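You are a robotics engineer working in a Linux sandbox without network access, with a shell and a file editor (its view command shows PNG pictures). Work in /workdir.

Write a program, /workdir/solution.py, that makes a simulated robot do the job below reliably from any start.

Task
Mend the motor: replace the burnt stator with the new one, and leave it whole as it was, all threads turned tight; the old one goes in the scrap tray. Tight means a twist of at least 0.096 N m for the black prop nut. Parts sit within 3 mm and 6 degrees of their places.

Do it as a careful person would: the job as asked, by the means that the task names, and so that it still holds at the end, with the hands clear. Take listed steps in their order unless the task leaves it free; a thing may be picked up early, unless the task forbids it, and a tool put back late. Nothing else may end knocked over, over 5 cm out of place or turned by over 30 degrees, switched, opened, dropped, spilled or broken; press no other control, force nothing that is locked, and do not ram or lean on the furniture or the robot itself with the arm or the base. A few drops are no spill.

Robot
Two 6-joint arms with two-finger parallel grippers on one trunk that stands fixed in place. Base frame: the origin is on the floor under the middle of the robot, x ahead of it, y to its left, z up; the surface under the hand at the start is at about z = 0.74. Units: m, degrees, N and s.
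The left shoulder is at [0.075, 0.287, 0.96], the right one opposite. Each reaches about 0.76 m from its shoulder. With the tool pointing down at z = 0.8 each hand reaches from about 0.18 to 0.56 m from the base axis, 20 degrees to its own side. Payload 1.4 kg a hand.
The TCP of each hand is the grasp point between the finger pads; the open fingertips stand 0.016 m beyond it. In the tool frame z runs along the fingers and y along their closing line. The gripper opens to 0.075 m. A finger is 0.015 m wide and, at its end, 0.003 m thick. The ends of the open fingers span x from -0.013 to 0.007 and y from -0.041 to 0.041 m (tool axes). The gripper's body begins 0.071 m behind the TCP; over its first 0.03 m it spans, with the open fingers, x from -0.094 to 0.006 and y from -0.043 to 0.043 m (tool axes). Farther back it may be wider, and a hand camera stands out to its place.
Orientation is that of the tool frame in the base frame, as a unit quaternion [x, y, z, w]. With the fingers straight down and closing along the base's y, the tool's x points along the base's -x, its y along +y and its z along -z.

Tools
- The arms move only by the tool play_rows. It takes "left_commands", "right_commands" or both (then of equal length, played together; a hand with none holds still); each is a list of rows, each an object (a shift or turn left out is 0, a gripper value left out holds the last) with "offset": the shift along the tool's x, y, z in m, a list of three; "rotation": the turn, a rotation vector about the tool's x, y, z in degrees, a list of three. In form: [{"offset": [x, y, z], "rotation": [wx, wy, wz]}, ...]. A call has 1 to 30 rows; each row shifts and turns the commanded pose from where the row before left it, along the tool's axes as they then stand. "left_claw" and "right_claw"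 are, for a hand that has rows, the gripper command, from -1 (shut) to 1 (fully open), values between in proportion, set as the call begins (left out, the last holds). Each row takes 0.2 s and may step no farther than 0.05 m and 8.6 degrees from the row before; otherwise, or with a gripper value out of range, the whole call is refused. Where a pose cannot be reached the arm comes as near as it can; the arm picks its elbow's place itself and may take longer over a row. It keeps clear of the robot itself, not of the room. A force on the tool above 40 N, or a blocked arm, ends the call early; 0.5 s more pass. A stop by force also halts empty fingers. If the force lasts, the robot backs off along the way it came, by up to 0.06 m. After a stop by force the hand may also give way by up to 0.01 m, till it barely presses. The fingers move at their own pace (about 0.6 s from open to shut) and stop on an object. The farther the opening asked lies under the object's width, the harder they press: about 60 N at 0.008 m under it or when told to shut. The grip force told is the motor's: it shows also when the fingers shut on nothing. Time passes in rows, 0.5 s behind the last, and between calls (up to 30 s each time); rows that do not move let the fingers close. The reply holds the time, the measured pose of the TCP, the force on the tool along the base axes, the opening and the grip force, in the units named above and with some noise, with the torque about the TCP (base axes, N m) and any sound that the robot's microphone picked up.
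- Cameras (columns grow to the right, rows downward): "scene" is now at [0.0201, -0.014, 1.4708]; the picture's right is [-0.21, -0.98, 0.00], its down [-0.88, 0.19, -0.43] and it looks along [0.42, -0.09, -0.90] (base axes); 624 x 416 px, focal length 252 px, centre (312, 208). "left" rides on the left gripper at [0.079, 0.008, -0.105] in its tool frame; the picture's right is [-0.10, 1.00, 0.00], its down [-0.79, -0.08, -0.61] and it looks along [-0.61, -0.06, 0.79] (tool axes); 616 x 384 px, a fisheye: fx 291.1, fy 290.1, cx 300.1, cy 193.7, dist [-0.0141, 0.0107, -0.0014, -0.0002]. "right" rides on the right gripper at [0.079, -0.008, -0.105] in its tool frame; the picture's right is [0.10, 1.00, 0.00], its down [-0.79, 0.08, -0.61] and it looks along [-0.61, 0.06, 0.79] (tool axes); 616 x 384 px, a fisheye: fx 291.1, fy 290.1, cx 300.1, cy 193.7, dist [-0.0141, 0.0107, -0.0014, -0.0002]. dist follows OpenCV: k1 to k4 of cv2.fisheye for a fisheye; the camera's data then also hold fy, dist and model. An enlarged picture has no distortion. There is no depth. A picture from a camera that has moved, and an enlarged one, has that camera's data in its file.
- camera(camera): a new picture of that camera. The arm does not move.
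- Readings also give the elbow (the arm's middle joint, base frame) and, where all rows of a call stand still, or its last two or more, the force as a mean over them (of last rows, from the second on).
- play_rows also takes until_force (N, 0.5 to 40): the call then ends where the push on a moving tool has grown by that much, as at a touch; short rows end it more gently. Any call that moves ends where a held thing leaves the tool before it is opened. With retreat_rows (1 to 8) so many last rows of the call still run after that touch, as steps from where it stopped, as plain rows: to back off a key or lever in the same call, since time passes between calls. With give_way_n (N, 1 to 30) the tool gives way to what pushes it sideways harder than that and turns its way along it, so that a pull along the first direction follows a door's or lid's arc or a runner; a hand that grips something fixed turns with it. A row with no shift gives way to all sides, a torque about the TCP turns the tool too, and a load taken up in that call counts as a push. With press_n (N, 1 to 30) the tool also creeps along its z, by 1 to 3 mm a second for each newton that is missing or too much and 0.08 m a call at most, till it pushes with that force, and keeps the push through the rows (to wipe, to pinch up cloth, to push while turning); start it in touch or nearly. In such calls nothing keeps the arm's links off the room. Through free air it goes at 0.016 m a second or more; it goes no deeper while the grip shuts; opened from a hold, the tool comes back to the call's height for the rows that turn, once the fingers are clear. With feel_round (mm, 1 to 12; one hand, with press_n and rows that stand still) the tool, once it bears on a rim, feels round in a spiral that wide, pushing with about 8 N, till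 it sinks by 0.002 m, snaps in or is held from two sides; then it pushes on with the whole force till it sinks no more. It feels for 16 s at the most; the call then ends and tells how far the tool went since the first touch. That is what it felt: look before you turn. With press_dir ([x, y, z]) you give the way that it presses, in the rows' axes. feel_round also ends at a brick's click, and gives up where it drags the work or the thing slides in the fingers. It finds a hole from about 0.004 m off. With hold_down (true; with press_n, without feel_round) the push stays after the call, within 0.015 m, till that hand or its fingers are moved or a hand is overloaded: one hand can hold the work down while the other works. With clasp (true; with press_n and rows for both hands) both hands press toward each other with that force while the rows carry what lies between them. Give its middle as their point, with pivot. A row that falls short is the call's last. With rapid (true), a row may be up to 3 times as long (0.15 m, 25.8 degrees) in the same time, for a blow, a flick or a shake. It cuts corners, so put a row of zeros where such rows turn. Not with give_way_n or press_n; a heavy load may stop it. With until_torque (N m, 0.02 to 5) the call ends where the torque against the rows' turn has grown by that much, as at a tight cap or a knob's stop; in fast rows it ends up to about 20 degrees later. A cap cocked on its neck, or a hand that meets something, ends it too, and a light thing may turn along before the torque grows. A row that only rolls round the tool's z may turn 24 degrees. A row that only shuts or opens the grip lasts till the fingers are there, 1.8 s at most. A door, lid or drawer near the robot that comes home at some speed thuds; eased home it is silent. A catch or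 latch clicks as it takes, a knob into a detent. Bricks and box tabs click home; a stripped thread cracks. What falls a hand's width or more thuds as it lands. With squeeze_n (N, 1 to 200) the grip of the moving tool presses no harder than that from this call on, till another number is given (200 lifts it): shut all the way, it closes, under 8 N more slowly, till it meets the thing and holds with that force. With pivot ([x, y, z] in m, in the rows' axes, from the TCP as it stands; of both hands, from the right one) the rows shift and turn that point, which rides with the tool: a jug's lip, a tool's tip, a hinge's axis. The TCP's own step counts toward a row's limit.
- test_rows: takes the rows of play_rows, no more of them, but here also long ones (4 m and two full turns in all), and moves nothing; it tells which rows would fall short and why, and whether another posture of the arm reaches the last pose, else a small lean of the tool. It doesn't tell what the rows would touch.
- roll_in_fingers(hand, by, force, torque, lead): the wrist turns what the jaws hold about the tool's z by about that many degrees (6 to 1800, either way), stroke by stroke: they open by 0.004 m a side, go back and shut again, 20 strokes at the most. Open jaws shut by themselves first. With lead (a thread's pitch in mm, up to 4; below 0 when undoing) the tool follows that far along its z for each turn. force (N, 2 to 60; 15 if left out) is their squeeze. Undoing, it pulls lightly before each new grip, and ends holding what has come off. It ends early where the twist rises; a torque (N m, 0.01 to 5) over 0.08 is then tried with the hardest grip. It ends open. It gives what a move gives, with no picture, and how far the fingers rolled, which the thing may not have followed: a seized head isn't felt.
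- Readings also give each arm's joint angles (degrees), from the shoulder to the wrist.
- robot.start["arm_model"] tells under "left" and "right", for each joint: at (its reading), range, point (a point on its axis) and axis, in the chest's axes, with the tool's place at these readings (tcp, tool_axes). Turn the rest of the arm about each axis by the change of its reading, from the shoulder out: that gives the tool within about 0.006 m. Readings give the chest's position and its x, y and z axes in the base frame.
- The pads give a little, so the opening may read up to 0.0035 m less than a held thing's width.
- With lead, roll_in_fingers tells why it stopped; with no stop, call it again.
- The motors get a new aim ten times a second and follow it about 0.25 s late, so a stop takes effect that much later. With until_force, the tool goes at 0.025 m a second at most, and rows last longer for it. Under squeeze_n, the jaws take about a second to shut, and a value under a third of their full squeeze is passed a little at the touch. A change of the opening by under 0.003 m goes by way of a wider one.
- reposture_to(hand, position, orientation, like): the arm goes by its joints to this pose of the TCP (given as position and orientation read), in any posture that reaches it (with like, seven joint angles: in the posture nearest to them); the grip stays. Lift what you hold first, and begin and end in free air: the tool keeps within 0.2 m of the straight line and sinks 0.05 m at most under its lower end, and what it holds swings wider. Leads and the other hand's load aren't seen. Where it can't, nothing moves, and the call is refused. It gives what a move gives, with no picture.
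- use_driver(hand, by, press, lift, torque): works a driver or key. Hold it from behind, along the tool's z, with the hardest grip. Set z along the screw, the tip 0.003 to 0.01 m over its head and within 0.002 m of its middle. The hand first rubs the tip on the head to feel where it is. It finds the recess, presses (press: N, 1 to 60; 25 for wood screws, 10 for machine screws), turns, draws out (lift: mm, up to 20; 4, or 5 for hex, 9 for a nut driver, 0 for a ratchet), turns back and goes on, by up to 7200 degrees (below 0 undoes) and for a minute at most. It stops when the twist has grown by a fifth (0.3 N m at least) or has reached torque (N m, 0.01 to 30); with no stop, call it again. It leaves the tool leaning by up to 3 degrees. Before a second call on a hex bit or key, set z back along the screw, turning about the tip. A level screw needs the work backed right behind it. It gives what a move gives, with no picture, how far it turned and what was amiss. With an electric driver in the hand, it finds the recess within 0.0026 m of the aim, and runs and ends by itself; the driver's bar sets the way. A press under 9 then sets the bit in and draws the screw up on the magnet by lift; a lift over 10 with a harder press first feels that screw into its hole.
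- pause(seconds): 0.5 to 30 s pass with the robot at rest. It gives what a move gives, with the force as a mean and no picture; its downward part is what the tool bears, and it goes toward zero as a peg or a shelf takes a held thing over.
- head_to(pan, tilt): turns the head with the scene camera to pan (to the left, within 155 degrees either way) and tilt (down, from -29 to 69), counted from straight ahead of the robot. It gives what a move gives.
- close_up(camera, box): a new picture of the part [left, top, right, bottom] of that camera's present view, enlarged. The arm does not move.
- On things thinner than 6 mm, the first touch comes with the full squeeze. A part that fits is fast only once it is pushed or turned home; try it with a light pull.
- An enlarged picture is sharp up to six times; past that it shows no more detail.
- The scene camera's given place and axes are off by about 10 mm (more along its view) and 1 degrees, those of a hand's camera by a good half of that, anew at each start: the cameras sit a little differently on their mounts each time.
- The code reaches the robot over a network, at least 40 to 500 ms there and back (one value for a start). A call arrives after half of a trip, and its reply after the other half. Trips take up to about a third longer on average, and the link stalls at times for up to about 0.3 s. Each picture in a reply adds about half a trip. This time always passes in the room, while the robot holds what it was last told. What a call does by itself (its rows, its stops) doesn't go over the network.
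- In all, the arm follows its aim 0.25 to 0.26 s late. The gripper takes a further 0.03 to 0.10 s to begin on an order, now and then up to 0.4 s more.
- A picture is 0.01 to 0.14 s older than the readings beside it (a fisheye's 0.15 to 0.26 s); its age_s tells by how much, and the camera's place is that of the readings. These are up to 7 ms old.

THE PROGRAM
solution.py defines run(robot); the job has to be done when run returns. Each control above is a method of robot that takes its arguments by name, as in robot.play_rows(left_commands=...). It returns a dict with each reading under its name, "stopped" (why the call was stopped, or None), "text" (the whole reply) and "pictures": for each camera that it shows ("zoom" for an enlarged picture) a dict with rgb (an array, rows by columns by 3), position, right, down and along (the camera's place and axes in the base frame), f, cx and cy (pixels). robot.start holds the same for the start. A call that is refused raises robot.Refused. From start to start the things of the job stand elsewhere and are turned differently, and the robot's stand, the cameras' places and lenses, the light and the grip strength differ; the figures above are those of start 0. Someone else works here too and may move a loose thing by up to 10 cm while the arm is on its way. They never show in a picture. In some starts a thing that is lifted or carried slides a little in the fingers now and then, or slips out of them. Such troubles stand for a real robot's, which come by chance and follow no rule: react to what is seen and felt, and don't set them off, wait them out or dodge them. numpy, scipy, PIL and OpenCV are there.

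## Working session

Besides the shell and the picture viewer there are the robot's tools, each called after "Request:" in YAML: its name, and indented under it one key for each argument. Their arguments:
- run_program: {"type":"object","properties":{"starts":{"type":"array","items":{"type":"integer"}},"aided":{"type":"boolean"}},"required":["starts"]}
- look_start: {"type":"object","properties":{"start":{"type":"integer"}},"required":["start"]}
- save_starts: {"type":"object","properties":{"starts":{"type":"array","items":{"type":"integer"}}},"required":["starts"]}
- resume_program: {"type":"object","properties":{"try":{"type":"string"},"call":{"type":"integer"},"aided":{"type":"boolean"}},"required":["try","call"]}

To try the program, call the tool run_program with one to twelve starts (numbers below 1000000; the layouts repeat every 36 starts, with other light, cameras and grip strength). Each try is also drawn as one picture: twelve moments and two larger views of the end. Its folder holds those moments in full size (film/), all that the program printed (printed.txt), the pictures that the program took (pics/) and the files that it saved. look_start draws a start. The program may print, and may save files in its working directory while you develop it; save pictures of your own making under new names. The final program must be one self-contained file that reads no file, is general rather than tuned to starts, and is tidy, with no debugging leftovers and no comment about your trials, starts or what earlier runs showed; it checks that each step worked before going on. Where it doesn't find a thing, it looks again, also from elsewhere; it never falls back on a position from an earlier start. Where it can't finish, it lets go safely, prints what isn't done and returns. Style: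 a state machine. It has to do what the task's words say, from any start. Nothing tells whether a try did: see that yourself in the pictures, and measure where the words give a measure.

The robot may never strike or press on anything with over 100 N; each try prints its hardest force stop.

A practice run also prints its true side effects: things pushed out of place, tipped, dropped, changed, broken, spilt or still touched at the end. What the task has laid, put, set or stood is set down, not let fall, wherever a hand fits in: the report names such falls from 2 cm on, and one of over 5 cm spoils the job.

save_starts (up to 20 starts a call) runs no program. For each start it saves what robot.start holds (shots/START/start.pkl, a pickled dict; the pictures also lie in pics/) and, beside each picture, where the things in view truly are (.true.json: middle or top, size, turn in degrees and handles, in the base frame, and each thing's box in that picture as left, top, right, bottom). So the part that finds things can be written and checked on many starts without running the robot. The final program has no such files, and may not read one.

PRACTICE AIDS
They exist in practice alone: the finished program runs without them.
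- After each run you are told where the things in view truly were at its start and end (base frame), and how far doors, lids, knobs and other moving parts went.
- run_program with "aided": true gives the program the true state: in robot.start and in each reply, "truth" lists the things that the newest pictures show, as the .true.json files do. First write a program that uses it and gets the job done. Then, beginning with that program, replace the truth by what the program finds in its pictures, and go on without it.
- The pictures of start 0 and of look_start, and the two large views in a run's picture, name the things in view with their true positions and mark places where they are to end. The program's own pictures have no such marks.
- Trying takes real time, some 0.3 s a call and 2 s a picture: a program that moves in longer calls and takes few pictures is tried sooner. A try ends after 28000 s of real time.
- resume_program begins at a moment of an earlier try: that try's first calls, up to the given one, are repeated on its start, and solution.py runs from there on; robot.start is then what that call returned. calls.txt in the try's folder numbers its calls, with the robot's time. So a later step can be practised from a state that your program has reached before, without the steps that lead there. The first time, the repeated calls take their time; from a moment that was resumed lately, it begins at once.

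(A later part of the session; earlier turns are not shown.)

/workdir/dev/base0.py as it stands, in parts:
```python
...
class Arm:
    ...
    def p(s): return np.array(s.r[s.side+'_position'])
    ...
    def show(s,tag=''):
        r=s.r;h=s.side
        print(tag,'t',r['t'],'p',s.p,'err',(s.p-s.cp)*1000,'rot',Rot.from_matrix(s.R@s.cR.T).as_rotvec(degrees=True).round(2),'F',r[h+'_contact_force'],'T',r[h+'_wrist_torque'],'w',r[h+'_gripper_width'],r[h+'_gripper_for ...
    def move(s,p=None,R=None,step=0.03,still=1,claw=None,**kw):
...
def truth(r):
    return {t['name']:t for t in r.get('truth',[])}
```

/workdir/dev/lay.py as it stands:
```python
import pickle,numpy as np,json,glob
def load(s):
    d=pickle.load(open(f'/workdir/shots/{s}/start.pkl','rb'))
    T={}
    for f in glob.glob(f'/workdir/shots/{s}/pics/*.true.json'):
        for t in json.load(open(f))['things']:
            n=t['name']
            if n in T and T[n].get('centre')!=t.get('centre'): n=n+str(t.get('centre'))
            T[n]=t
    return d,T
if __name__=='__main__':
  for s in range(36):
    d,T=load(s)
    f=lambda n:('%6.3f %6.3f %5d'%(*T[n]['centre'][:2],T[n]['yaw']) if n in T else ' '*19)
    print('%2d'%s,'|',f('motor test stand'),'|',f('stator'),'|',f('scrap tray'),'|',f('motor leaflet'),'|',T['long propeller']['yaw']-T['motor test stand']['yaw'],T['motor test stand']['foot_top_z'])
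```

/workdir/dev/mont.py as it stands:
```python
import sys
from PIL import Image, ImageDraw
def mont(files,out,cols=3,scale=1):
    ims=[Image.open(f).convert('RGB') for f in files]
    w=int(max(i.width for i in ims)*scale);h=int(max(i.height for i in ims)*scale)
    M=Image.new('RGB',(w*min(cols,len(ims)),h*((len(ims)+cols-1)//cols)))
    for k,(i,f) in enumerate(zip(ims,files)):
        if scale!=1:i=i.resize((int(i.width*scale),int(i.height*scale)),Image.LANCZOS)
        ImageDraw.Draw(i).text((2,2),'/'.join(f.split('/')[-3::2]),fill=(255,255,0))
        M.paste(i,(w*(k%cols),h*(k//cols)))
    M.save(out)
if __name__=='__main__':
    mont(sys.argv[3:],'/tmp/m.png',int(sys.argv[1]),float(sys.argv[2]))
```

View /tmp/m.png

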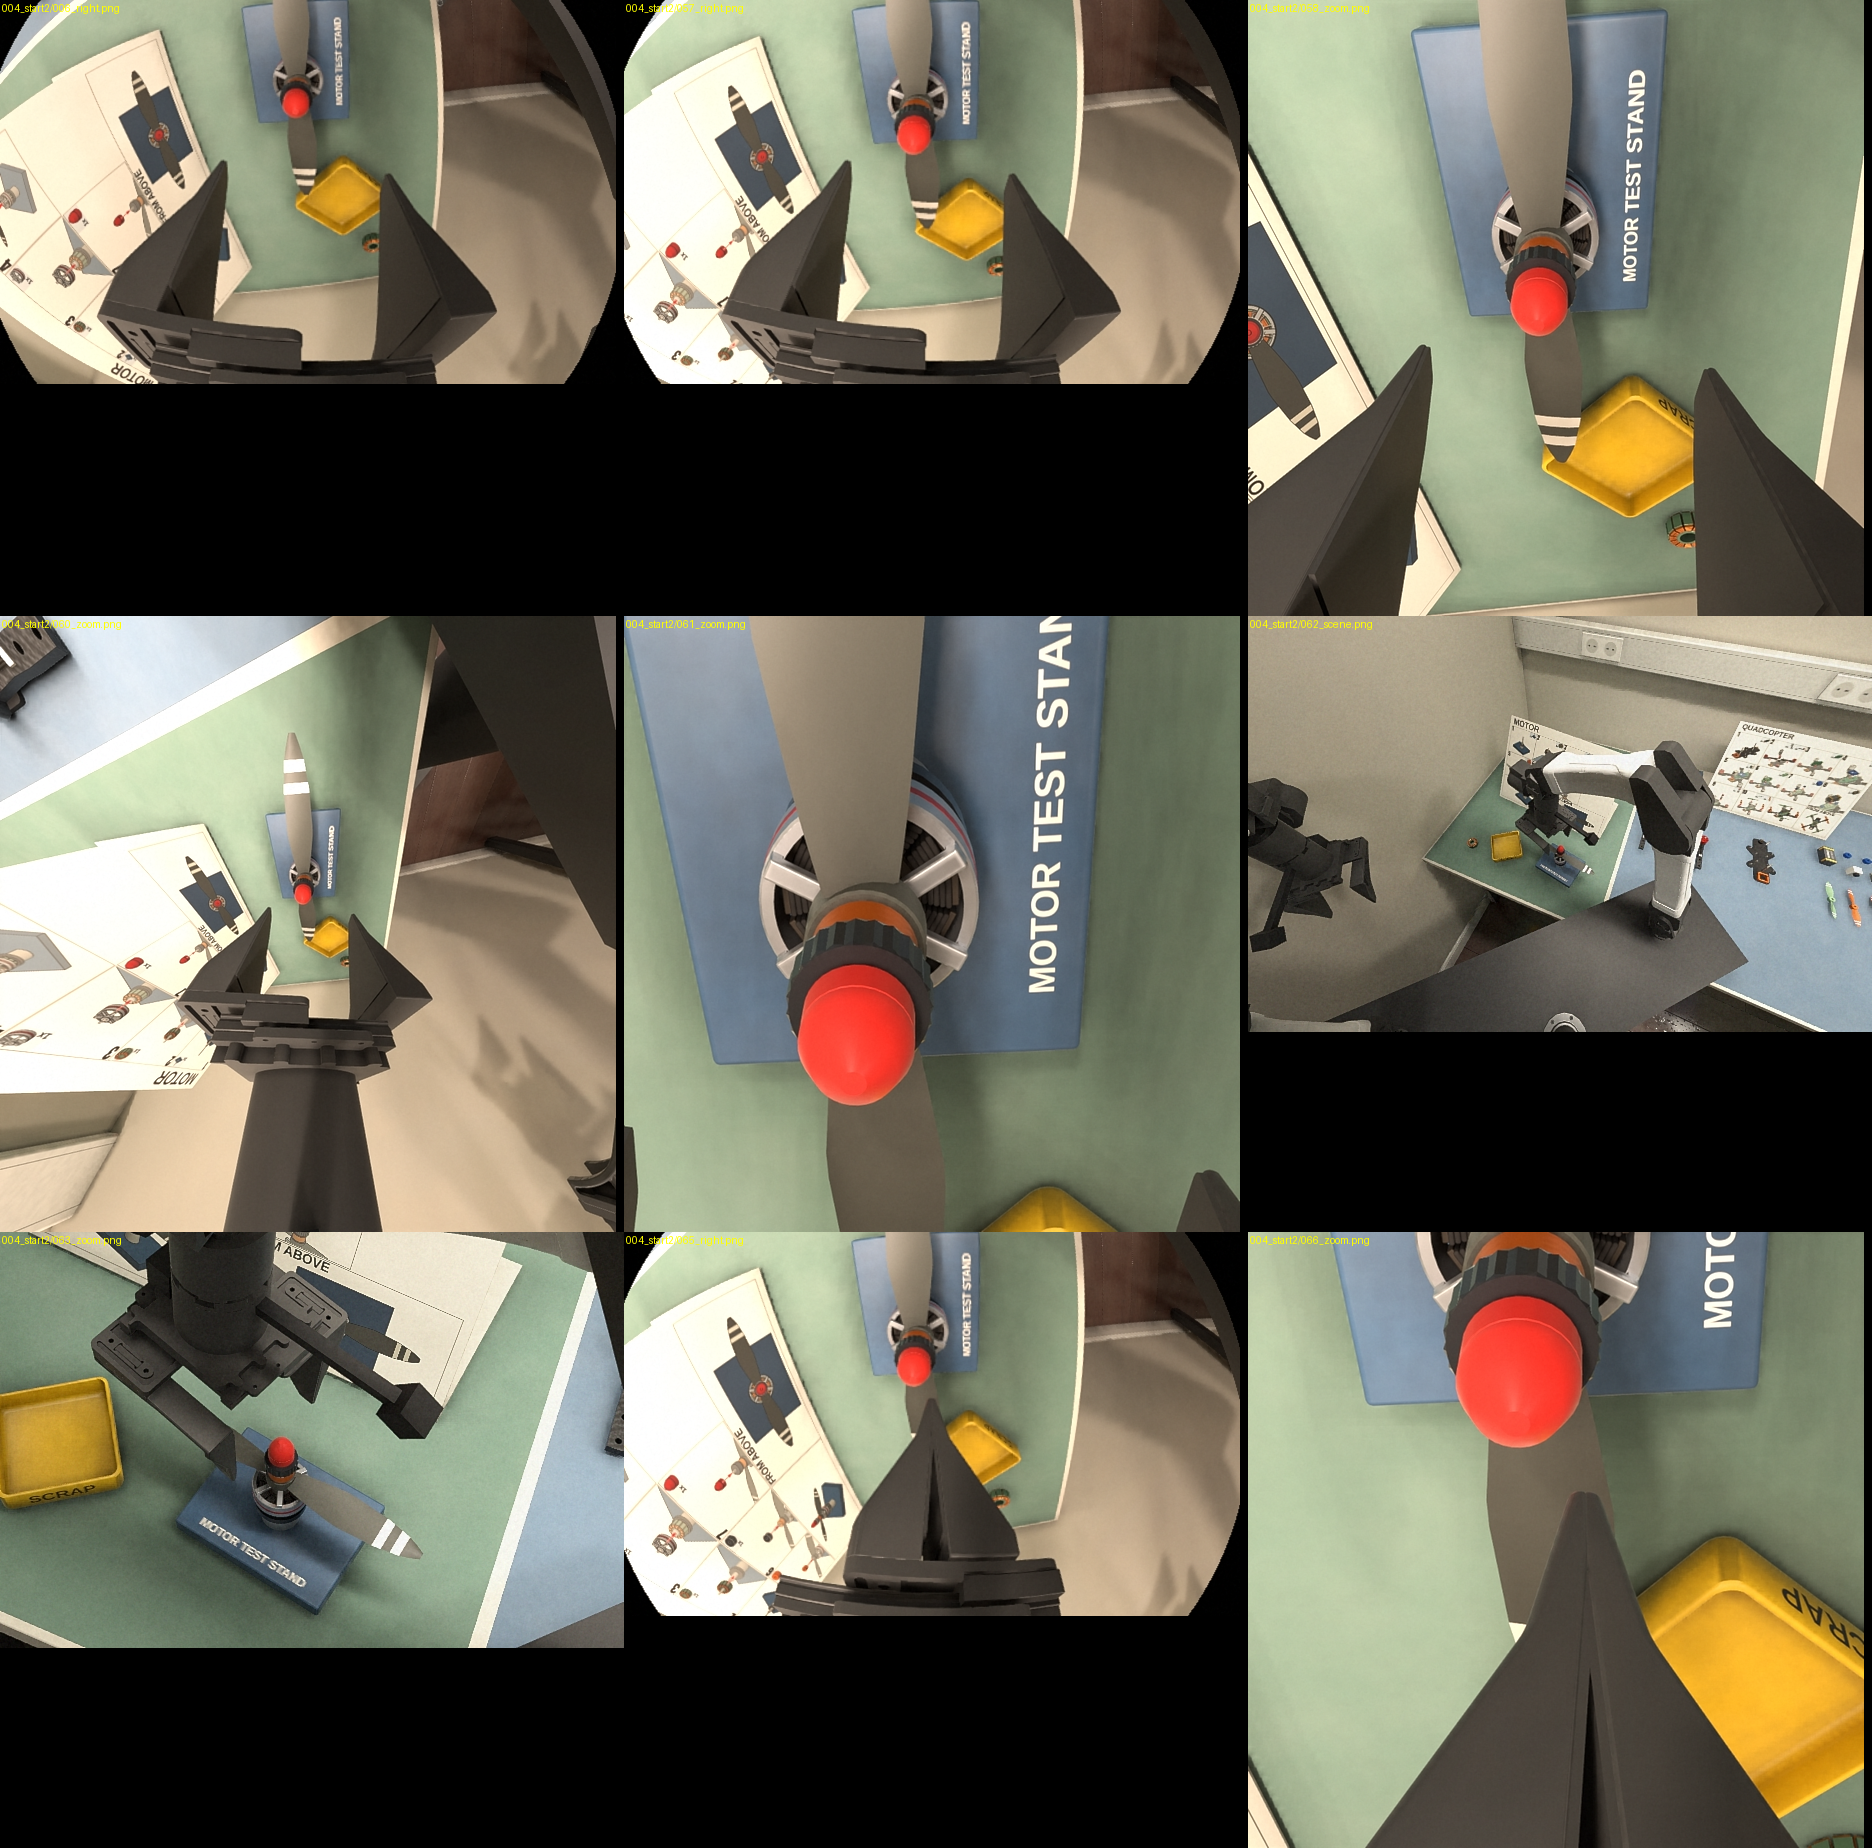

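```bash
cd /workdir; python3 -c "
import sys;sys.path.insert(0,'dev')
from lay import *
from PIL import Image
im=Image.new('RGB',(308*6,192*6))
for i in range(36):
    d,T=load(i); p=d['pictures']['right']; im.paste(Image.fromarray(p['rgb']).resize((308,192)),(308*(i%6),192*(i//6)))
    from scipy.spatial.transform import Rotation as Rot
    R=Rot.from_quat(d['right_orientation']).as_matrix()
    if i<10:print(i,p['f'],p['fy'],p['cx'],p['cy'],p['dist'],(R.T@(p['position']-d['right_position'])).round(4),(R.T@p['along']).round(3),d['pictures']['scene']['f'],d['arm_model']['right']['point'][0])
im.save('/tmp/m.png')
"
```

```text
0 291.1 290.1 300.1 193.7 [-0.0141  0.0107 -0.0014 -0.0002] [ 0.0793 -0.0076 -0.1049] [-0.609  0.061  0.791] 252.5 [0.06, -0.3, -0.0409]
1 291.1 290.1 300.1 193.7 [-0.0141  0.0107 -0.0014 -0.0002] [ 0.0767 -0.0075 -0.1022] [-0.61   0.061  0.79 ] 258.2 [0.06, -0.3, -0.0409]
2 291.1 290.1 300.1 193.7 [-0.0141  0.0107 -0.0014 -0.0002] [ 0.079  -0.0078 -0.1048] [-0.609  0.061  0.791] 249.0 [0.06, -0.3, -0.0409]
3 291.1 290.1 300.1 193.7 [-0.0141  0.0107 -0.0014 -0.0002] [ 0.0792 -0.0077 -0.105 ] [-0.609  0.058  0.791] 259.5 [0.06, -0.3, -0.0409]
4 291.1 290.1 300.1 193.7 [-0.0141  0.0107 -0.0014 -0.0002] [ 0.079  -0.0079 -0.105 ] [-0.609  0.059  0.791] 250.6 [0.06, -0.3, -0.0409]
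5 291.1 290.1 300.1 193.7 [-0.0141  0.0107 -0.0014 -0.0002] [ 0.0791 -0.0075 -0.105 ] [-0.611  0.058  0.79 ] 314.0 [0.06, -0.3, -0.0409]
6 291.1 290.1 300.1 193.7 [-0.0141  0.0107 -0.0014 -0.0002] [ 0.0795 -0.0082 -0.105 ] [-0.61  0.06  0.79] 318.5 [0.06, -0.3, -0.0409]
7 291.1 290.1 300.1 193.7 [-0.0141  0.0107 -0.0014 -0.0002] [ 0.0789 -0.0077 -0.105 ] [-0.61  0.06  0.79] 290.9 [0.06, -0.3, -0.0409]
8 291.1 290.1 300.1 193.7 [-0.0141  0.0107 -0.0014 -0.0002] [ 0.0792 -0.0078 -0.105 ] [-0.608  0.061  0.791] 299.7 [0.06, -0.3, -0.0409]
9 291.1 290.1 300.1 193.7 [-0.0141  0.0107 -0.0014 -0.0002] [ 0.0788 -0.0076 -0.105 ] [-0.61   0.059  0.79 ] 232.9 [0.06, -0.3, -0.0409]
```

View /tmp/m.png

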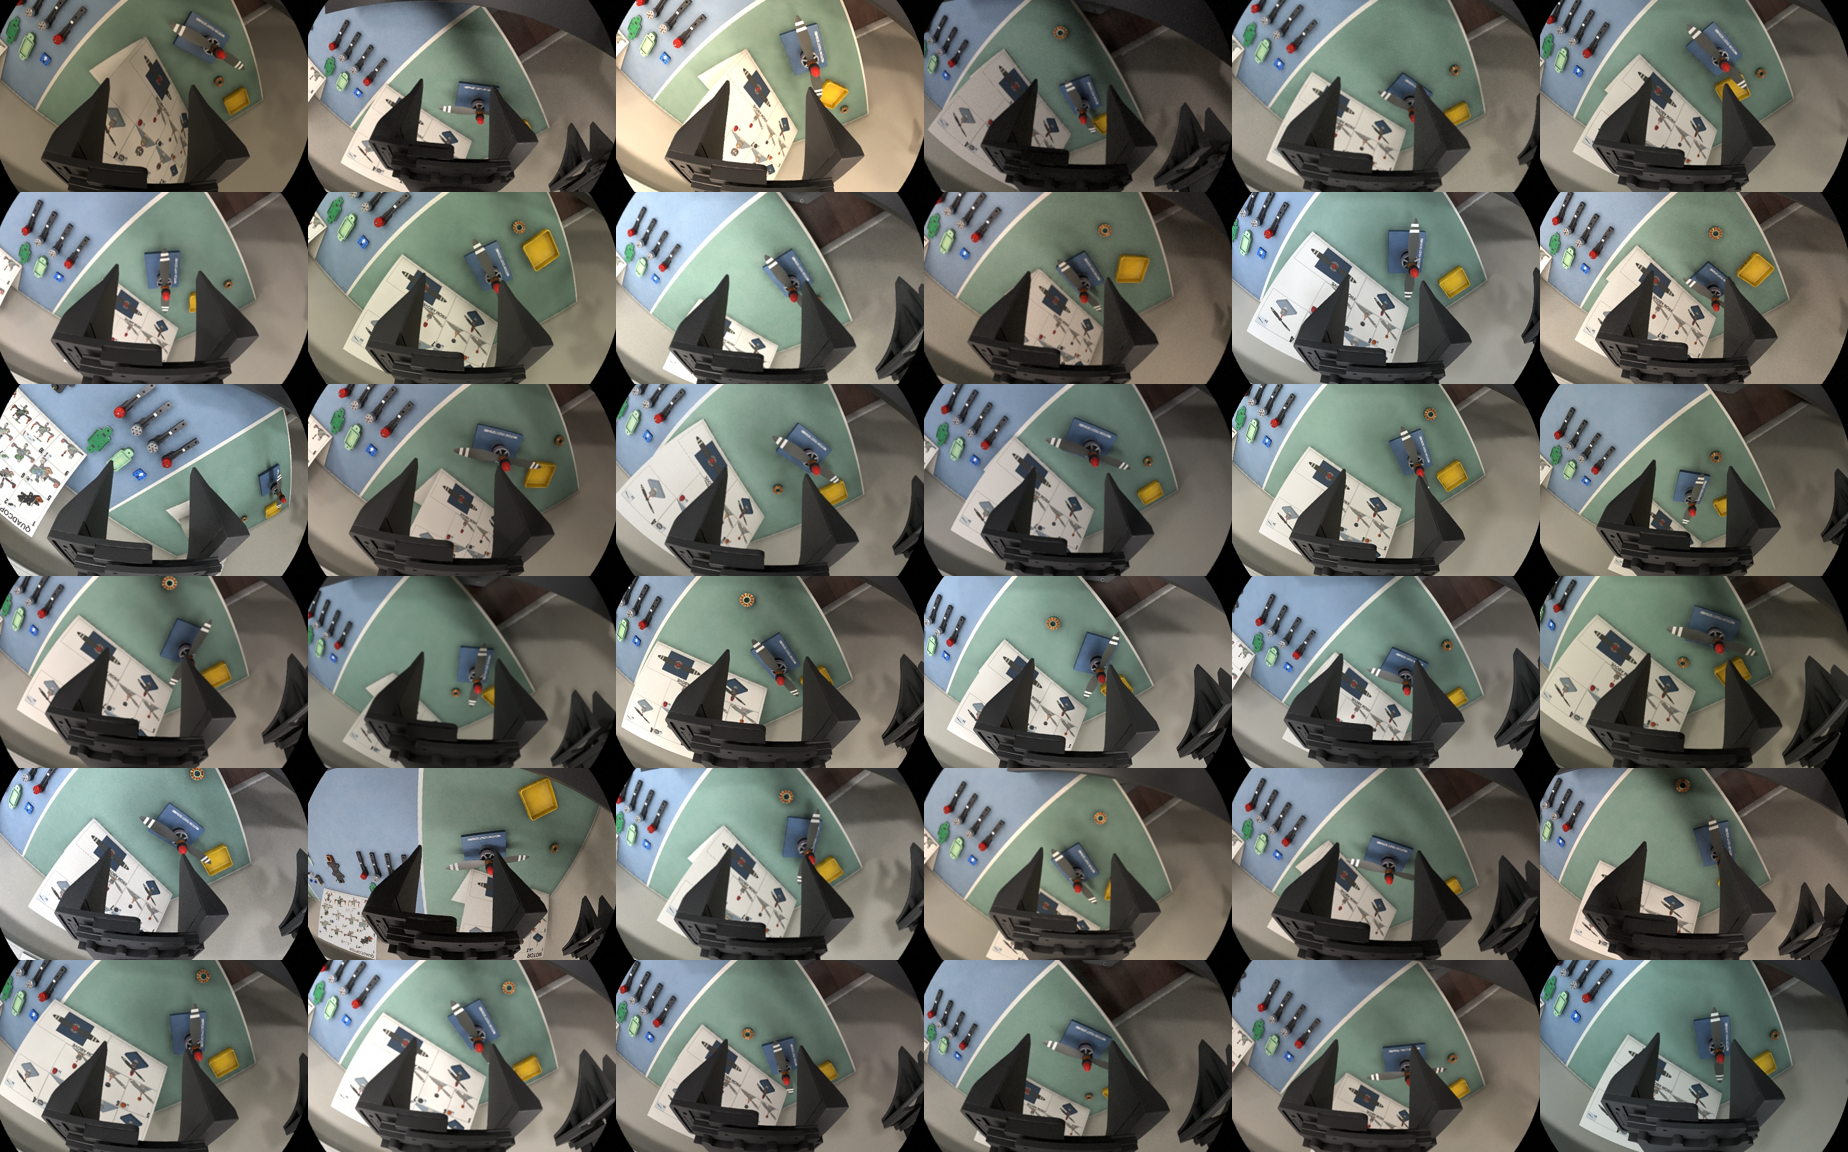

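```bash
cd /workdir; cat > dev/top.py <<'E'
import sys;sys.path.insert(0,'dev')
from lay import *
import cv2
def top(p,z=0.74,res=0.002):
    xs=np.arange(1.0,0,-res);ys=np.arange(0.6,-0.6,-res)
    X,Y=np.meshgrid(xs,ys,indexing='ij')
    P=np.stack([X,Y,X*0+z],-1)-p['position']
    d=P@p['along']
    u=p['f']*(P@p['right'])/d+p['cx']-.5;v=p['f']*(P@p['down'])/d+p['cy']-.5
    im=cv2.remap(p['rgb'],u.astype('f4'),v.astype('f4'),cv2.INTER_LINEAR)
    for k in range(0,500,50): im[k,::4]=255; cv2.putText(im,'%.1f'%xs[k],(0,k+10),0,.35,(255,255,0))
    for k in range(0,600,50): im[::4,k]=255; cv2.putText(im,'%.1f'%ys[k],(k,495),0,.35,(255,255,0))
    return im
ims=[top(load(s)[0]['pictures']['scene']) for s in (2,6,10,25,12,33)]
cv2.imwrite('/tmp/m.png',np.vstack([np.hstack(ims[:3]),np.hstack(ims[3:])])[...,::-1])
for s in range(36):
    d,T=load(s)
    a=[t for n,t in T.items() if n.startswith('red motor')]
    if a:
        t=max(a,key=lambda t:t['centre'][1]); print(s,t['centre'],t['yaw'],d['left_position'],d['right_position'])
    else: print(s,None,d['left_position'],d['right_position'])
E
python3 dev/top.py
```

```text
0 [0.304, -0.434, 0.76] -45.0 [0.2587, 0.0855, 1.0115] [0.3146, -0.2388, 1.0113]
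1 [0.375, -0.364, 0.76] -45.0 [0.3055, 0.137, 1.0111] [0.2533, -0.1027, 1.0112]
2 [0.34, -0.47, 0.76] -45.0 [0.3086, 0.2985, 1.0108] [0.2955, -0.2641, 1.0106]
3 None [0.2554, 0.0967, 1.0114] [0.2553, -0.0999, 1.011]
4 [0.34, -0.47, 0.76] -45.0 [0.2711, 0.0473, 1.0112] [0.3056, -0.2525, 1.0111]
5 [0.304, -0.505, 0.76] -45.0 [0.3023, 0.2452, 1.0104] [0.2995, -0.2582, 1.0109]
6 [0.41, -0.47, 0.76] -45.0 [0.3085, 0.2992, 1.0109] [0.2978, -0.2566, 1.0115]
7 [0.304, -0.434, 0.76] -45.0 [0.2731, 0.0295, 1.0113] [0.3464, -0.2402, 1.0114]
8 [0.41, -0.47, 0.76] -45.0 [0.2683, 0.0505, 1.0116] [0.2962, -0.155, 1.0115]
9 [0.304, -0.505, 0.76] -45.0 [0.3013, 0.2428, 1.0102] [0.2745, -0.285, 1.0107]
10 [0.269, -0.54, 0.76] -45.0 [0.2721, 0.0398, 1.0113] [0.3081, -0.2477, 1.0109]
11 [0.34, -0.54, 0.76] -45.0 [0.3013, 0.2431, 1.0097] [0.2743, -0.2846, 1.0107]
12 [0.375, -0.364, 0.76] -45.0 [0.295, 0.1589, 1.011] [0.2762, -0.4333, 1.0098]
13 [0.34, -0.47, 0.76] -45.0 [0.3087, 0.2988, 1.0098] [0.3165, -0.3051, 1.0111]
14 [0.304, -0.505, 0.76] -45.0 [0.2734, 0.027, 1.0116] [0.316, -0.2394, 1.0113]
15 [0.375, -0.505, 0.76] -45.0 [0.3083, 0.2989, 1.0105] [0.3256, -0.2931, 1.0109]
16 [0.269, -0.54, 0.76] -45.0 [0.3022, 0.2422, 1.0375] [0.3102, -0.2448, 1.0324]
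17 [0.446, -0.505, 0.76] -45.0 [0.2708, 0.0327, 1.0119] [0.298, -0.2599, 1.0109]
18 [0.304, -0.434, 0.76] -45.0 [0.2611, 0.0793, 1.0115] [0.295, -0.1572, 1.0112]
19 None [0.3019, 0.1455, 1.0108] [0.2602, -0.0889, 1.0109]
20 [0.304, -0.505, 0.76] -45.0 [0.2644, 0.0679, 1.0114] [0.2911, -0.1646, 1.0113]
21 None [0.2711, 0.0442, 1.011] [0.2816, -0.1794, 1.011]
22 [0.41, -0.399, 0.76] -45.0 [0.2678, 0.0574, 1.0114] [0.2995, -0.153, 1.0114]
23 None [0.2708, 0.0351, 1.0118] [0.2957, -0.16, 1.0109]
24 [0.269, -0.54, 0.76] -45.0 [0.2719, 0.0359, 1.0117] [0.3221, -0.2288, 1.011]
25 [0.522, -0.192, 0.76] 0.0 [0.3421, 0.2628, 1.0109] [0.2707, -0.0382, 1.0117]
26 [0.304, -0.505, 0.76] -45.0 [0.2631, 0.0817, 1.011] [0.2883, -0.172, 1.0109]
27 [0.34, -0.54, 0.76] -45.0 [0.3019, 0.2429, 1.008] [0.262, -0.2963, 1.0107]
28 [0.375, -0.434, 0.76] -45.0 [0.273, 0.023, 1.0112] [0.2782, -0.1848, 1.0111]
29 None [0.3007, 0.1477, 1.0114] [0.2623, -0.0759, 1.0112]
30 [0.269, -0.54, 0.76] -45.0 [0.2727, 0.0228, 1.0109] [0.291, -0.2677, 1.0108]
31 [0.304, -0.434, 0.76] -45.0 [0.2708, 0.035, 1.0114] [0.2864, -0.1711, 1.0113]
32 [0.34, -0.47, 0.76] -45.0 [0.2621, 0.0757, 1.0115] [0.2843, -0.1766, 1.011]
33 None [0.2709, 0.0351, 1.0115] [0.2932, -0.1596, 1.0112]
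34 [0.375, -0.505, 0.76] -45.0 [0.309, 0.3016, 1.0101] [0.2706, -0.2875, 1.011]
35 [0.269, -0.54, 0.76] -45.0 [0.3022, 0.243, 1.0371] [0.2898, -0.269, 1.0114]
```

View /tmp/m.png

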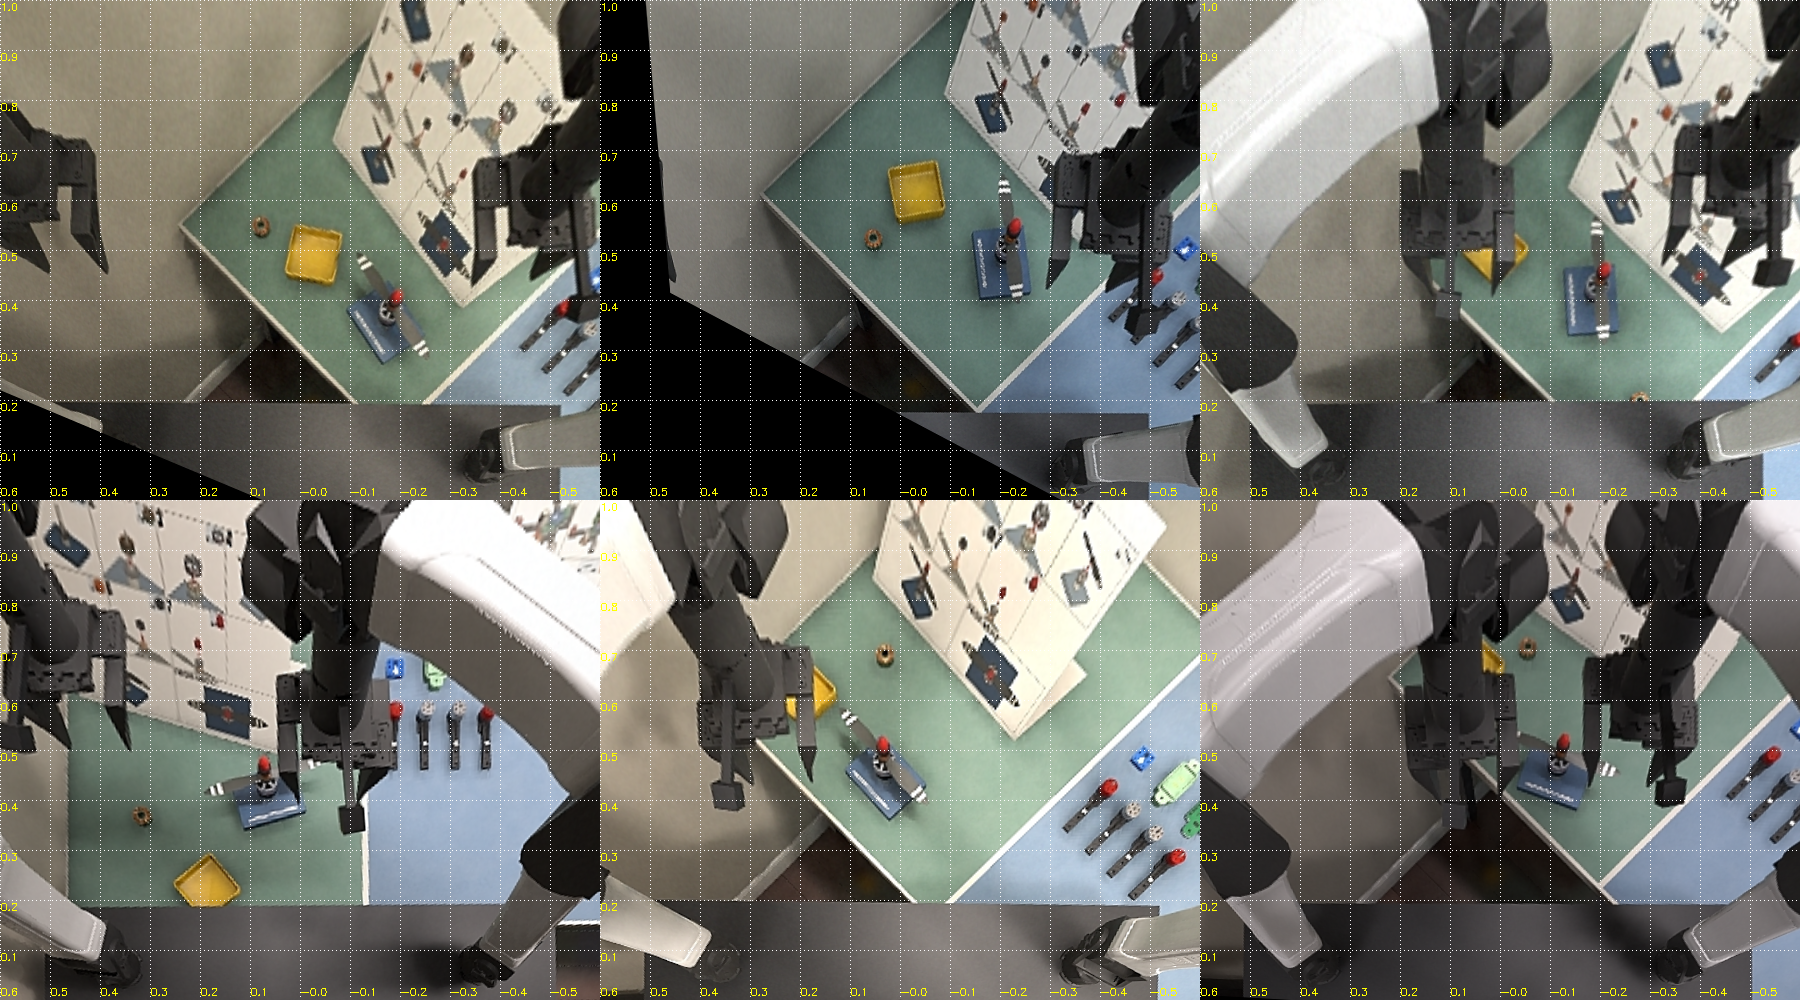

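```bash
cd /workdir; cat > dev/kin0.py <<'E'
import sys;sys.path.insert(0,'/workdir/dev')
from lay import *
from scipy.spatial.transform import Rotation as Rot
np.set_printoptions(precision=5,suppress=True,linewidth=200)
for side in ('left','right'):
  acc=[]
  for s in range(36):
    m=load(s)[0]['arm_model'][side]
    P=np.array(m['point']+[m['tcp']]);A=np.array(m['axis']+m['tool_axes'])
    tgt=[0,0,0,90,90,90,0]
    for j in range(7):
        if j==2: continue
        R=Rot.from_rotvec(A[j]/np.linalg.norm(A[j])*(tgt[j]-m['at'][j]),degrees=True)
        P[j+1:]=R.apply(P[j+1:]-P[j])+P[j];A[j+1:]=R.apply(A[j+1:])
    acc.append(np.vstack([P,A]))
  print(side);print(np.mean(acc,0));print(np.std(acc,0).max())
E
python3 dev/kin0.py
```

```text
left
[[ 0.06     0.3     -0.0409 ]
 [ 0.08     0.29998 -0.     ]
 [ 0.08     0.29998 -0.     ]
 [ 0.07999  0.29997  0.264  ]
 [ 0.32499  0.29997  0.324  ]
 [ 0.36449  0.30001  0.25   ]
 [ 0.325    0.3      0.2147 ]
 [ 0.28101  0.30001  0.08371]
 [ 0.       0.      -1.     ]
 [-0.00002  1.       0.     ]
 [ 0.       0.       0.     ]
 [-0.00002  1.      -0.     ]
 [-0.00002  1.       0.     ]
 [ 1.00001  0.00002  0.00002]
 [-0.00003 -0.       0.99999]
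 [-0.99999  0.      -0.00003]
 [ 0.       1.       0.00001]
 [ 0.00003  0.      -0.99999]]
9.4311480955044e-05
right
[[ 0.06    -0.3     -0.0409 ]
 [ 0.08001 -0.29997 -0.     ]
 [ 0.08001 -0.29997 -0.     ]
 [ 0.08    -0.29998  0.264  ]
 [ 0.325   -0.29997  0.32401]
 [ 0.3645  -0.3      0.25001]
 [ 0.325   -0.3      0.21471]
 [ 0.281   -0.3      0.08371]
 [ 0.       0.       1.     ]
 [ 0.00001  1.       0.     ]
 [ 0.       0.       0.     ]
 [ 0.00001  1.      -0.     ]
 [ 0.00001  1.      -0.     ]
 [-1.00001  0.00001 -0.00003]
 [ 0.00002 -0.00001 -1.     ]
 [-1.      -0.00001 -0.00003]
 [-0.       0.99999 -0.00001]
 [ 0.00002 -0.00001 -1.     ]]
0.00010816305184480793
```

```bash
cd /workdir; cat > dev/kin.py <<'E'
import numpy as np
from scipy.spatial.transform import Rotation as Rot
DOWN=np.diag([-1.,1,-1])
def rot(axis,deg): return Rot.from_euler(axis,deg,degrees=True).as_matrix()
def down(yaw): return rot('z',yaw)@DOWN
LIM=np.array([[-148,173],[-88,118],[2,175],[-88,88],[2,178],[-118,118]])
def ik(side,p,R):
    sg=1 if side=='right' else -1
    W=np.array(p)+R@[-0.044,0,-0.1663]-[0.06,-0.3*sg,0.96]
    a1=np.degrees(np.arctan2(W[1],W[0]))
    phi,al,be=Rot.from_matrix(rot('z',-a1)@R@DOWN).as_euler('YXZ',degrees=True)
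    r=np.hypot(W[0],W[1])+0.074*np.sin(np.radians(phi))-0.02; z=W[2]+0.074*np.cos(np.radians(phi))
    d=np.hypot(r,z);L1,L2=0.264,0.25224
    c=(d*d-L1*L1-L2*L2)/(2*L1*L2)
    bend=np.arccos(np.clip(c,-1,1))
    q2=np.degrees(np.arctan2(r,z)-np.arctan2(L2*np.sin(bend),L1+L2*np.cos(bend)))
    q3=np.degrees(bend)+13.76
    q=np.array([sg*a1,q2,q3,phi-q2-q3+180,90-sg*al,-sg*be])
    return q,L1+L2-d
if __name__=='__main__':
    import sys;sys.path.insert(0,'/workdir/dev')
    from lay import *
    d,T=load(0)
    for h in ('left','right'): print(ik(h,d[h+'_position'],Rot.from_quat(d[h+'_orientation']).as_matrix()),d[h+'_joint angles'])
    def line(h,p):
        o=''
        for yaw in range(-180,180,15):
            q,m=ik(h,p,down(yaw))
            ok=np.all(q>LIM[:,0]+2)&np.all(q<LIM[:,1]-2)
            o+=' ' if not ok else '.' if m<0 else str(min(9,int(m*100)))
        return o
    for s in range(36):
        d,T=load(s)
        o='%2d'%s
        for n,z in (('motor test stand',0.89),('stator',0.77),('scrap tray',0.8)):
            for h in ('left','right'):
                o+='|'+(line(h,T[n]['centre'][:2]+[z]) if n in T else '?'*24)
        print(o)
E
python3 dev/kin.py
```

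```text
(array([41.29564111, 11.468528  , 84.75964135, 83.39543421, 89.56802973,
       40.83869621]), np.float64(0.09590458842991095)) [41.3, 11.4, 0.0, 84.9, 83.3, 89.5, 40.8]
(array([11.4546983 ,  7.10200674, 89.85463492, 82.61731528, 89.61691128,
       10.88316959]), np.float64(0.10963534263105817)) [11.4, 7.2, 0.0, 89.8, 82.7, 89.5, 10.8]
 0| 43210      12345       |       9999999999999999 |  6543211001123456      |       5432100..0012345 |   543210....011345     |       ................ 
 1|  10            12      |       43210      12345 |   210..........012     |       ................ |    0..............0    |       ................ 
 2|                        |      99999999999999999 |   320..........123     |       ................ |  210..........012      |       3210........0134 
 3|                 1      |       43210      12345 |7654321111233567        |       99999999999999999|   0..............0     |       ................ 
 4|                        |      543210    012345  | 99876544444567899      |       9999876666678999 |   0..............0     |       ................ 
 5|                        |      9999999999999999  |  8765433333445789      |       9876544434456789 |  ................      |      8765432222334567  
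 6|                        |     9876544333445678   |  210...........012     |       ................ |????????????????????????|????????????????????????
 7|                        |      9987665555677899  | 7654322122334678       |       9999999999999999 | 9998776666678999       |       99999988788999999
 8|                        |      98765433333456789 |  310...........02      |       ................ |   ................     |       ................ 
 9|                        |     9999876666778999   |10.............0        |      99999999999999999 | 53210......00134       |       9999877777889999 
10|                        |      9999999999999999  |...............        .|     99999999999999999  |  3210........0123      |       10............01 
11|                        |     98765433334456789  |................        |     99999999999999999  | 43210.......0123       |       9998776666789999 
12|  6543211001123456      |       21            02 |   ................     |      ................  |????????????????????????|????????????????????????
13|                        |     99999999999999999  | 99999887778899999      |        9999887777899999|  10............01      |       3210.......01234 
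14|                        |      99999998889999999 |  ................      |      43210.....012345  |   20...........012     |       ................ 
15|                        |     9999999999999999   |  43210......01234      |       7653321111234567 |????????????????????????|????????????????????????
16|                        |      9999987777889999  |8765432222234567        |       9999999999999999 |  3210........0123      |       10............01 
17|                        |     321          123   | ................       |      9999999999999999  |  ................      |      ................  
18|  310         0123      |       7654322222334567 |9876544444456789        |       99999999999999999|   543210....011345     |       ................ 
19|  21           012      |       54321      12345 |  ................      |      0..............0  |   0..............0     |       ................ 
20|                        |      9876543333445678  |0...............        |      9999999999999999  |   20...........012     |       ................ 
21|                        |      99876544444567899 |................        |     99999999999999999  |   ................     |       ................ 
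22|                        |      4321        0124  |  9999887777889999      |        6543221112234567|????????????????????????|????????????????????????
23| 321         0123       |       9999999999999999 | ................       |      9987665555678999  |  3210........0123      |       10............01 
24|                        |      9999998888999999  |8754332222334578        |       99999999999999999|  3210........0123      |       10............01 
25|  9876544334456789      |        1             12|    99999999999999999   |.        ...............|  99999999999999999     |3        3210........012
26| 321           12       |       9987655555567899 |8754332222234567        |       9999999999999999 |   20...........012     |       ................ 
27|                        |     9999988888999999   |................        |     99999999999999999  |  ................      |      43210......01234  
28|                        |      9876544444456789  |  ................      |       ................ |   ................     |       ................ 
29|  9876544334456789      |       76533211111223467|9999877667789999        |        9999999999999999|   543210....011345     |       ................ 
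30|                        |      9999999889999999  |7643321111234567        |       99999999999999999|  3210........0123      |       10............01 
31|                        |      99999988888999999 |99999999999999999       |        9999999999999999|   543210....011345     |       ................ 
32|                        |      4321        0124  | ................       |     99999999999999999  |   0..............0     |       ................ 
33|                        |      9765443333345678  |   ...............      |      ................  |????????????????????????|????????????????????????
34|                        |     99987665556678999  |  43210......01245      |       8765433233345678 |????????????????????????|????????????????????????
35|                        |      9999999999999999  | 99999988788999999      |        9987665556678999|  3210........0123      |       10............01 
```

```bash
cd /workdir; cat >> dev/base0.py <<'E'
LOG=[]
def snap(robot,st,cam,box,tag=''):
    r=robot.close_up(camera=cam,box=box) if box else robot.camera(camera=cam)
    st['r']=r
    p=dict(r['pictures']['zoom' if box else cam]); p['tag']=tag;p['cam']=cam;p['box']=box
    p['r']={k:v for k,v in r.items() if k!='pictures'}
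    LOG.append(p); pickle.dump(p,open('shot%03d.pkl'%(len(LOG)-1),'wb'))
    return p
def rot(axis,deg): return Rot.from_euler(axis,deg,degrees=True).as_matrix()
def lean(yaw,t): return rot('z',yaw)@rot('y',-t)@np.diag([-1.,1,-1])
E
cat dev/base0.py - > solution.py <<'E'
def run(robot):
    st={'r':robot.start}
    A=Arm(robot,'right',st);L=Arm(robot,'left',st)
    T=truth(robot.start); c=np.array(T['red spinner']['centre'])
    L.move([0.2,0.24,1.02],down(-20))
    W=[130,-10,480,340]
    A.move([0.27,-0.18,0.95],down(20))
    A.move([0.27,-0.18,0.82],down(20),still=2)
    for cl in (1,0,-1):
        A.move(claw=cl,still=5);A.show()
        p=snap(robot,st,'right',[120,20,490,384],'f%d'%cl); print(p['f'],p['cx'],p['cy'])
        p=snap(robot,st,'right',[200,100,420,320],'fz%d'%cl); print(p['f'],p['cx'],p['cy'])
    A.move([0.30,c[1],0.86],lean(0,20),claw=1)
    A.move([c[0]-0.04,c[1],0.835],lean(0,45),still=2);A.show()
    snap(robot,st,'right',[130,20,480,370],'side');snap(robot,st,'right',[230,100,390,260],'side');snap(robot,st,'right',[230,20,390,180],'side')
    A.move([c[0]-0.06,c[1],0.86],lean(0,25),still=2);A.show()
    snap(robot,st,'right',[130,0,480,350],'side');snap(robot,st,'right',[200,20,420,240],'side')
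    A.move([c[0]-0.06,c[1],0.92],lean(0,0))
    for yaw,z in ((0,0.95),(0,0.90),(45,0.90),(90,0.9),(120,0.9),(45,0.9),(0,0.9),(-45,0.9),(-90,0.9),(0,0.9)):
        A.move([c[0],c[1],z],down(yaw),still=2);A.show()
        p=snap(robot,st,'right',[170,0,440,270],'top'); print(p['f'],p['cx'],p['cy'])
    A.move([0.33,-0.1,1.05],down(90),claw=-1)
    A.move([0.33,-0.02,1.1],rot('y',-60)@down(90),still=2);A.show()
    p=snap(robot,st,'scene',None,'grip')
    for R in (rot('y',-60)@down(90),rot('x',90)@down(0),rot('y',-25)@rot('x',90)@down(90)):
        A.move([0.33,-0.0,1.12],R,still=2);A.show()
        d=A.p-0.04*A.R[:,2]-p['position'];u=p['f']*d@p['right']/(d@p['along'])+p['cx'];v=p['f']*d@p['down']/(d@p['along'])+p['cy']
        snap(robot,st,'scene',[int(u-80),int(v-55),int(u+80),int(v+55)],'grip')
E
```

```text
(no output)
```

Request:
run_program:
  starts: [13]
  aided: true

```text
start 13: the program ran to its end; ended at 60 s after 50 calls; force stops 0; side effects: none; picture: runs/005_start13/film.png
truly, at the start (base frame, m): motor test stand middle [0.399, -0.198, 0.798], turned -95.0 degrees; stator middle [0.345, 0.002, 0.748], turned -134.0 degrees; motor bell middle [0.399, -0.198, 0.805], turned -95.0 degrees; long propeller middle [0.399, -0.198, 0.821], turned -5.0 degrees; orange collar middle [0.399, -0.198, 0.83], turned -95.0 degrees; black prop nut middle [0.399, -0.198, 0.841], turned -95.0 degrees; red spinner middle [0.399, -0.198, 0.858], turned -95.0 degrees; burnt stator middle [0.399, -0.198, 0.794], turned -95.0 degrees; scrap top [0.479, -0.022, 0.744], turned 94.0 degrees; red motor arm middle [0.34, -0.47, 0.76], turned -45.0 degrees; silver motor arm middle [0.296, -0.514, 0.76], turned -45.0 degrees; silver motor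 arm middle [0.252, -0.557, 0.76], turned -45.0 degrees; blue flight controller middle [0.439, -0.577, 0.744], turned -135.0 degrees; red motor arm middle [0.208, -0.601, 0.76], turned -45.0 degrees; scrap tray middle [0.479, -0.022, 0.752], turned 94.0 degrees; motor leaflet middle [0.702, -0.248, 0.873], turned -130.0 degrees
truly, at the end (base frame, m): motor test stand middle [0.399, -0.198, 0.798], turned -95.0 degrees; stator middle [0.345, 0.002, 0.748], turned -134.0 degrees; motor bell middle [0.399, -0.198, 0.805], turned -95.0 degrees; long propeller middle [0.399, -0.198, 0.821], turned -5.0 degrees; orange collar middle [0.399, -0.198, 0.83], turned -95.0 degrees; black prop nut middle [0.399, -0.198, 0.841], turned -95.0 degrees; red spinner middle [0.399, -0.198, 0.858], turned -95.0 degrees; burnt stator middle [0.399, -0.198, 0.794], turned -95.0 degrees; scrap top [0.479, -0.022, 0.744], turned 94.0 degrees; scrap tray middle [0.479, -0.022, 0.752], turned 94.0 degrees
-0.7, 1.1, 0.8] T [-0.02, 0.01, 0.01] w 0.0751 0.1 q [14.7, 29.2, 0.0, 85.5, 65.3, 90.2, 15.2] None
506.5 294.2 456.8
 t 25.5 p [ 0.3971 -0.1988  0.8995] err [-1.9 -0.8 -0.5] rot [-0.43  0.44 -0.84] F [1.4, 0.6, 0.5] T [-0.02, 0.01, -0.03] w 0.0751 0.1 q [19.8, 28.7, 0.0, 87.0, 64.8, 90.2, -24.5] None
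506.5 294.2 456.8
 t 27.8 p [ 0.3967 -0.1985  0.8992] err [-2.3 -0.5 -0.8] rot [-0.32  0.49 -0.65] F [1.8, 0.6, 0.1] T [0.02, -0.02, -0.01] w 0.0751 0.0 q [23.4, 23.6, 0.0, 94.6, 62.4, 90.2, -65.8] None
506.5 294.2 456.8
 t 29.7 p [ 0.3971 -0.1994  0.8993] err [-1.9 -1.4 -0.7] rot [-0.44  0.39 -0.51] F [1.7, 0.8, 0.0] T [-0.01, 0.03, -0.01] w 0.0751 0.0 q [23.9, 18.8, 0.0, 101.3, 60.6, 90.2, -95.6] None
506.5 294.2 456.8
 t 32.9 p [ 0.3997 -0.198   0.9004] err [0.7 0.  0.4] rot [ 0.05 -0.72  0.54] F [-1.2, -1.2, 0.7] T [0.01, 0.0, -0.01] w 0.0751 0.2 q [19.9, 28.1, 0.0, 87.6, 63.7, 90.2, -25.7] None
506.5 294.2 456.8
 t 35.2 p [ 0.3997 -0.1984  0.8991] err [ 0.7 -0.4 -0.9] rot [-0.23 -0.34  0.46] F [2.2, 1.5, 0.5] T [0.03, -0.01, 0.01] w 0.0751 0.0 q [15.0, 29.2, 0.0, 86.1, 64.4, 90.2, 14.5] None
506.5 294.2 456.8
 t 37.6 p [ 0.3973 -0.1992  0.8984] err [-1.7 -1.2 -1.6] rot [-0.46  0.69  0.48] F [1.8, 0.6, 0.9] T [0.0, 0.01, 0.03] w 0.0751 0.1 q [10.8, 25.4, 0.0, 92.0, 63.3, 90.3, 55.4] None
506.5 294.2 456.8
 t 40.1 p [ 0.3967 -0.1997  0.898 ] err [-2.3 -1.7 -2. ] rot [-0.41  0.57  0.65] F [1.5, -0.5, -0.6] T [-0.01, 0.05, 0.01] w 0.0751 0.2 q [9.6, 18.3, 0.0, 102.1, 60.3, 90.3, 99.0] None
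506.5 294.2 456.8
 t 43.6 p [ 0.4    -0.1983  0.9003] err [ 1.  -0.3  0.3] rot [ 0.   -0.69 -0.69] F [-2.0, -0.2, 0.8] T [-0.01, -0.02, -0.03] w 0.0751 0.1 q [14.8, 28.8, 0.0, 86.5, 64.0, 90.2, 15.5] None
506.5 294.2 456.8
 t 49.0 p [ 0.3744 -0.0509  1.0628] err [ 44.4 -30.9 -37.2] rot [ -0.08   0.55 -21.22] F [0.1, 0.7, 0.6] T [-0.04, 0.05, 0.02] w 0.0 39.2 q [60.1, 23.4, 0.0, 76.7, 65.7, 148.3, -16.9] None
 t 50.4 p [ 0.3828 -0.0316  1.0813] err [ 52.8 -31.6 -38.7] rot [  0.54   0.3  -21.14] F [0.0, -2.6, -1.5] T [0.07, -0.01, 0.01] w 0.0 39.3 q [60.4, 29.2, 0.0, 63.8, 72.6, 148.5, -16.1] None
 t 55.6 p [ 0.3835 -0.031   1.0823] err [ 53.5 -31.  -37.7] rot [ -0.24  -0.24 -21.76] F [-0.5, -0.2, 0.7] T [-0.01, 0.03, -0.02] w 0.0 39.4 q [18.0, 3.1, 0.0, 134.4, -47.1, 39.8, 89.4] None
 t 59.7 p [ 0.3819 -0.0305  1.0824] err [ 51.9 -30.5 -37.6] rot [  0.35   0.75 -20.99] F [1.4, -0.1, -0.4] T [0.01, 0.04, -0.02] w 0.0 39.6 q [26.2, -11.6, 0.0, 138.0, -36.6, 47.1, -24.0] None
```

```bash
cd /workdir; ls runs/005_start13/pics/*zoom.png | wc -l; F=($(ls runs/005_start13/pics/*zoom.png)); python3 dev/mont.py 3 1 ${F[0]} ${F[2]} ${F[3]} ${F[6]} ${F[7]} ${F[8]} ${F[21]} ${F[22]} ${F[23]}
```

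```text
24
```

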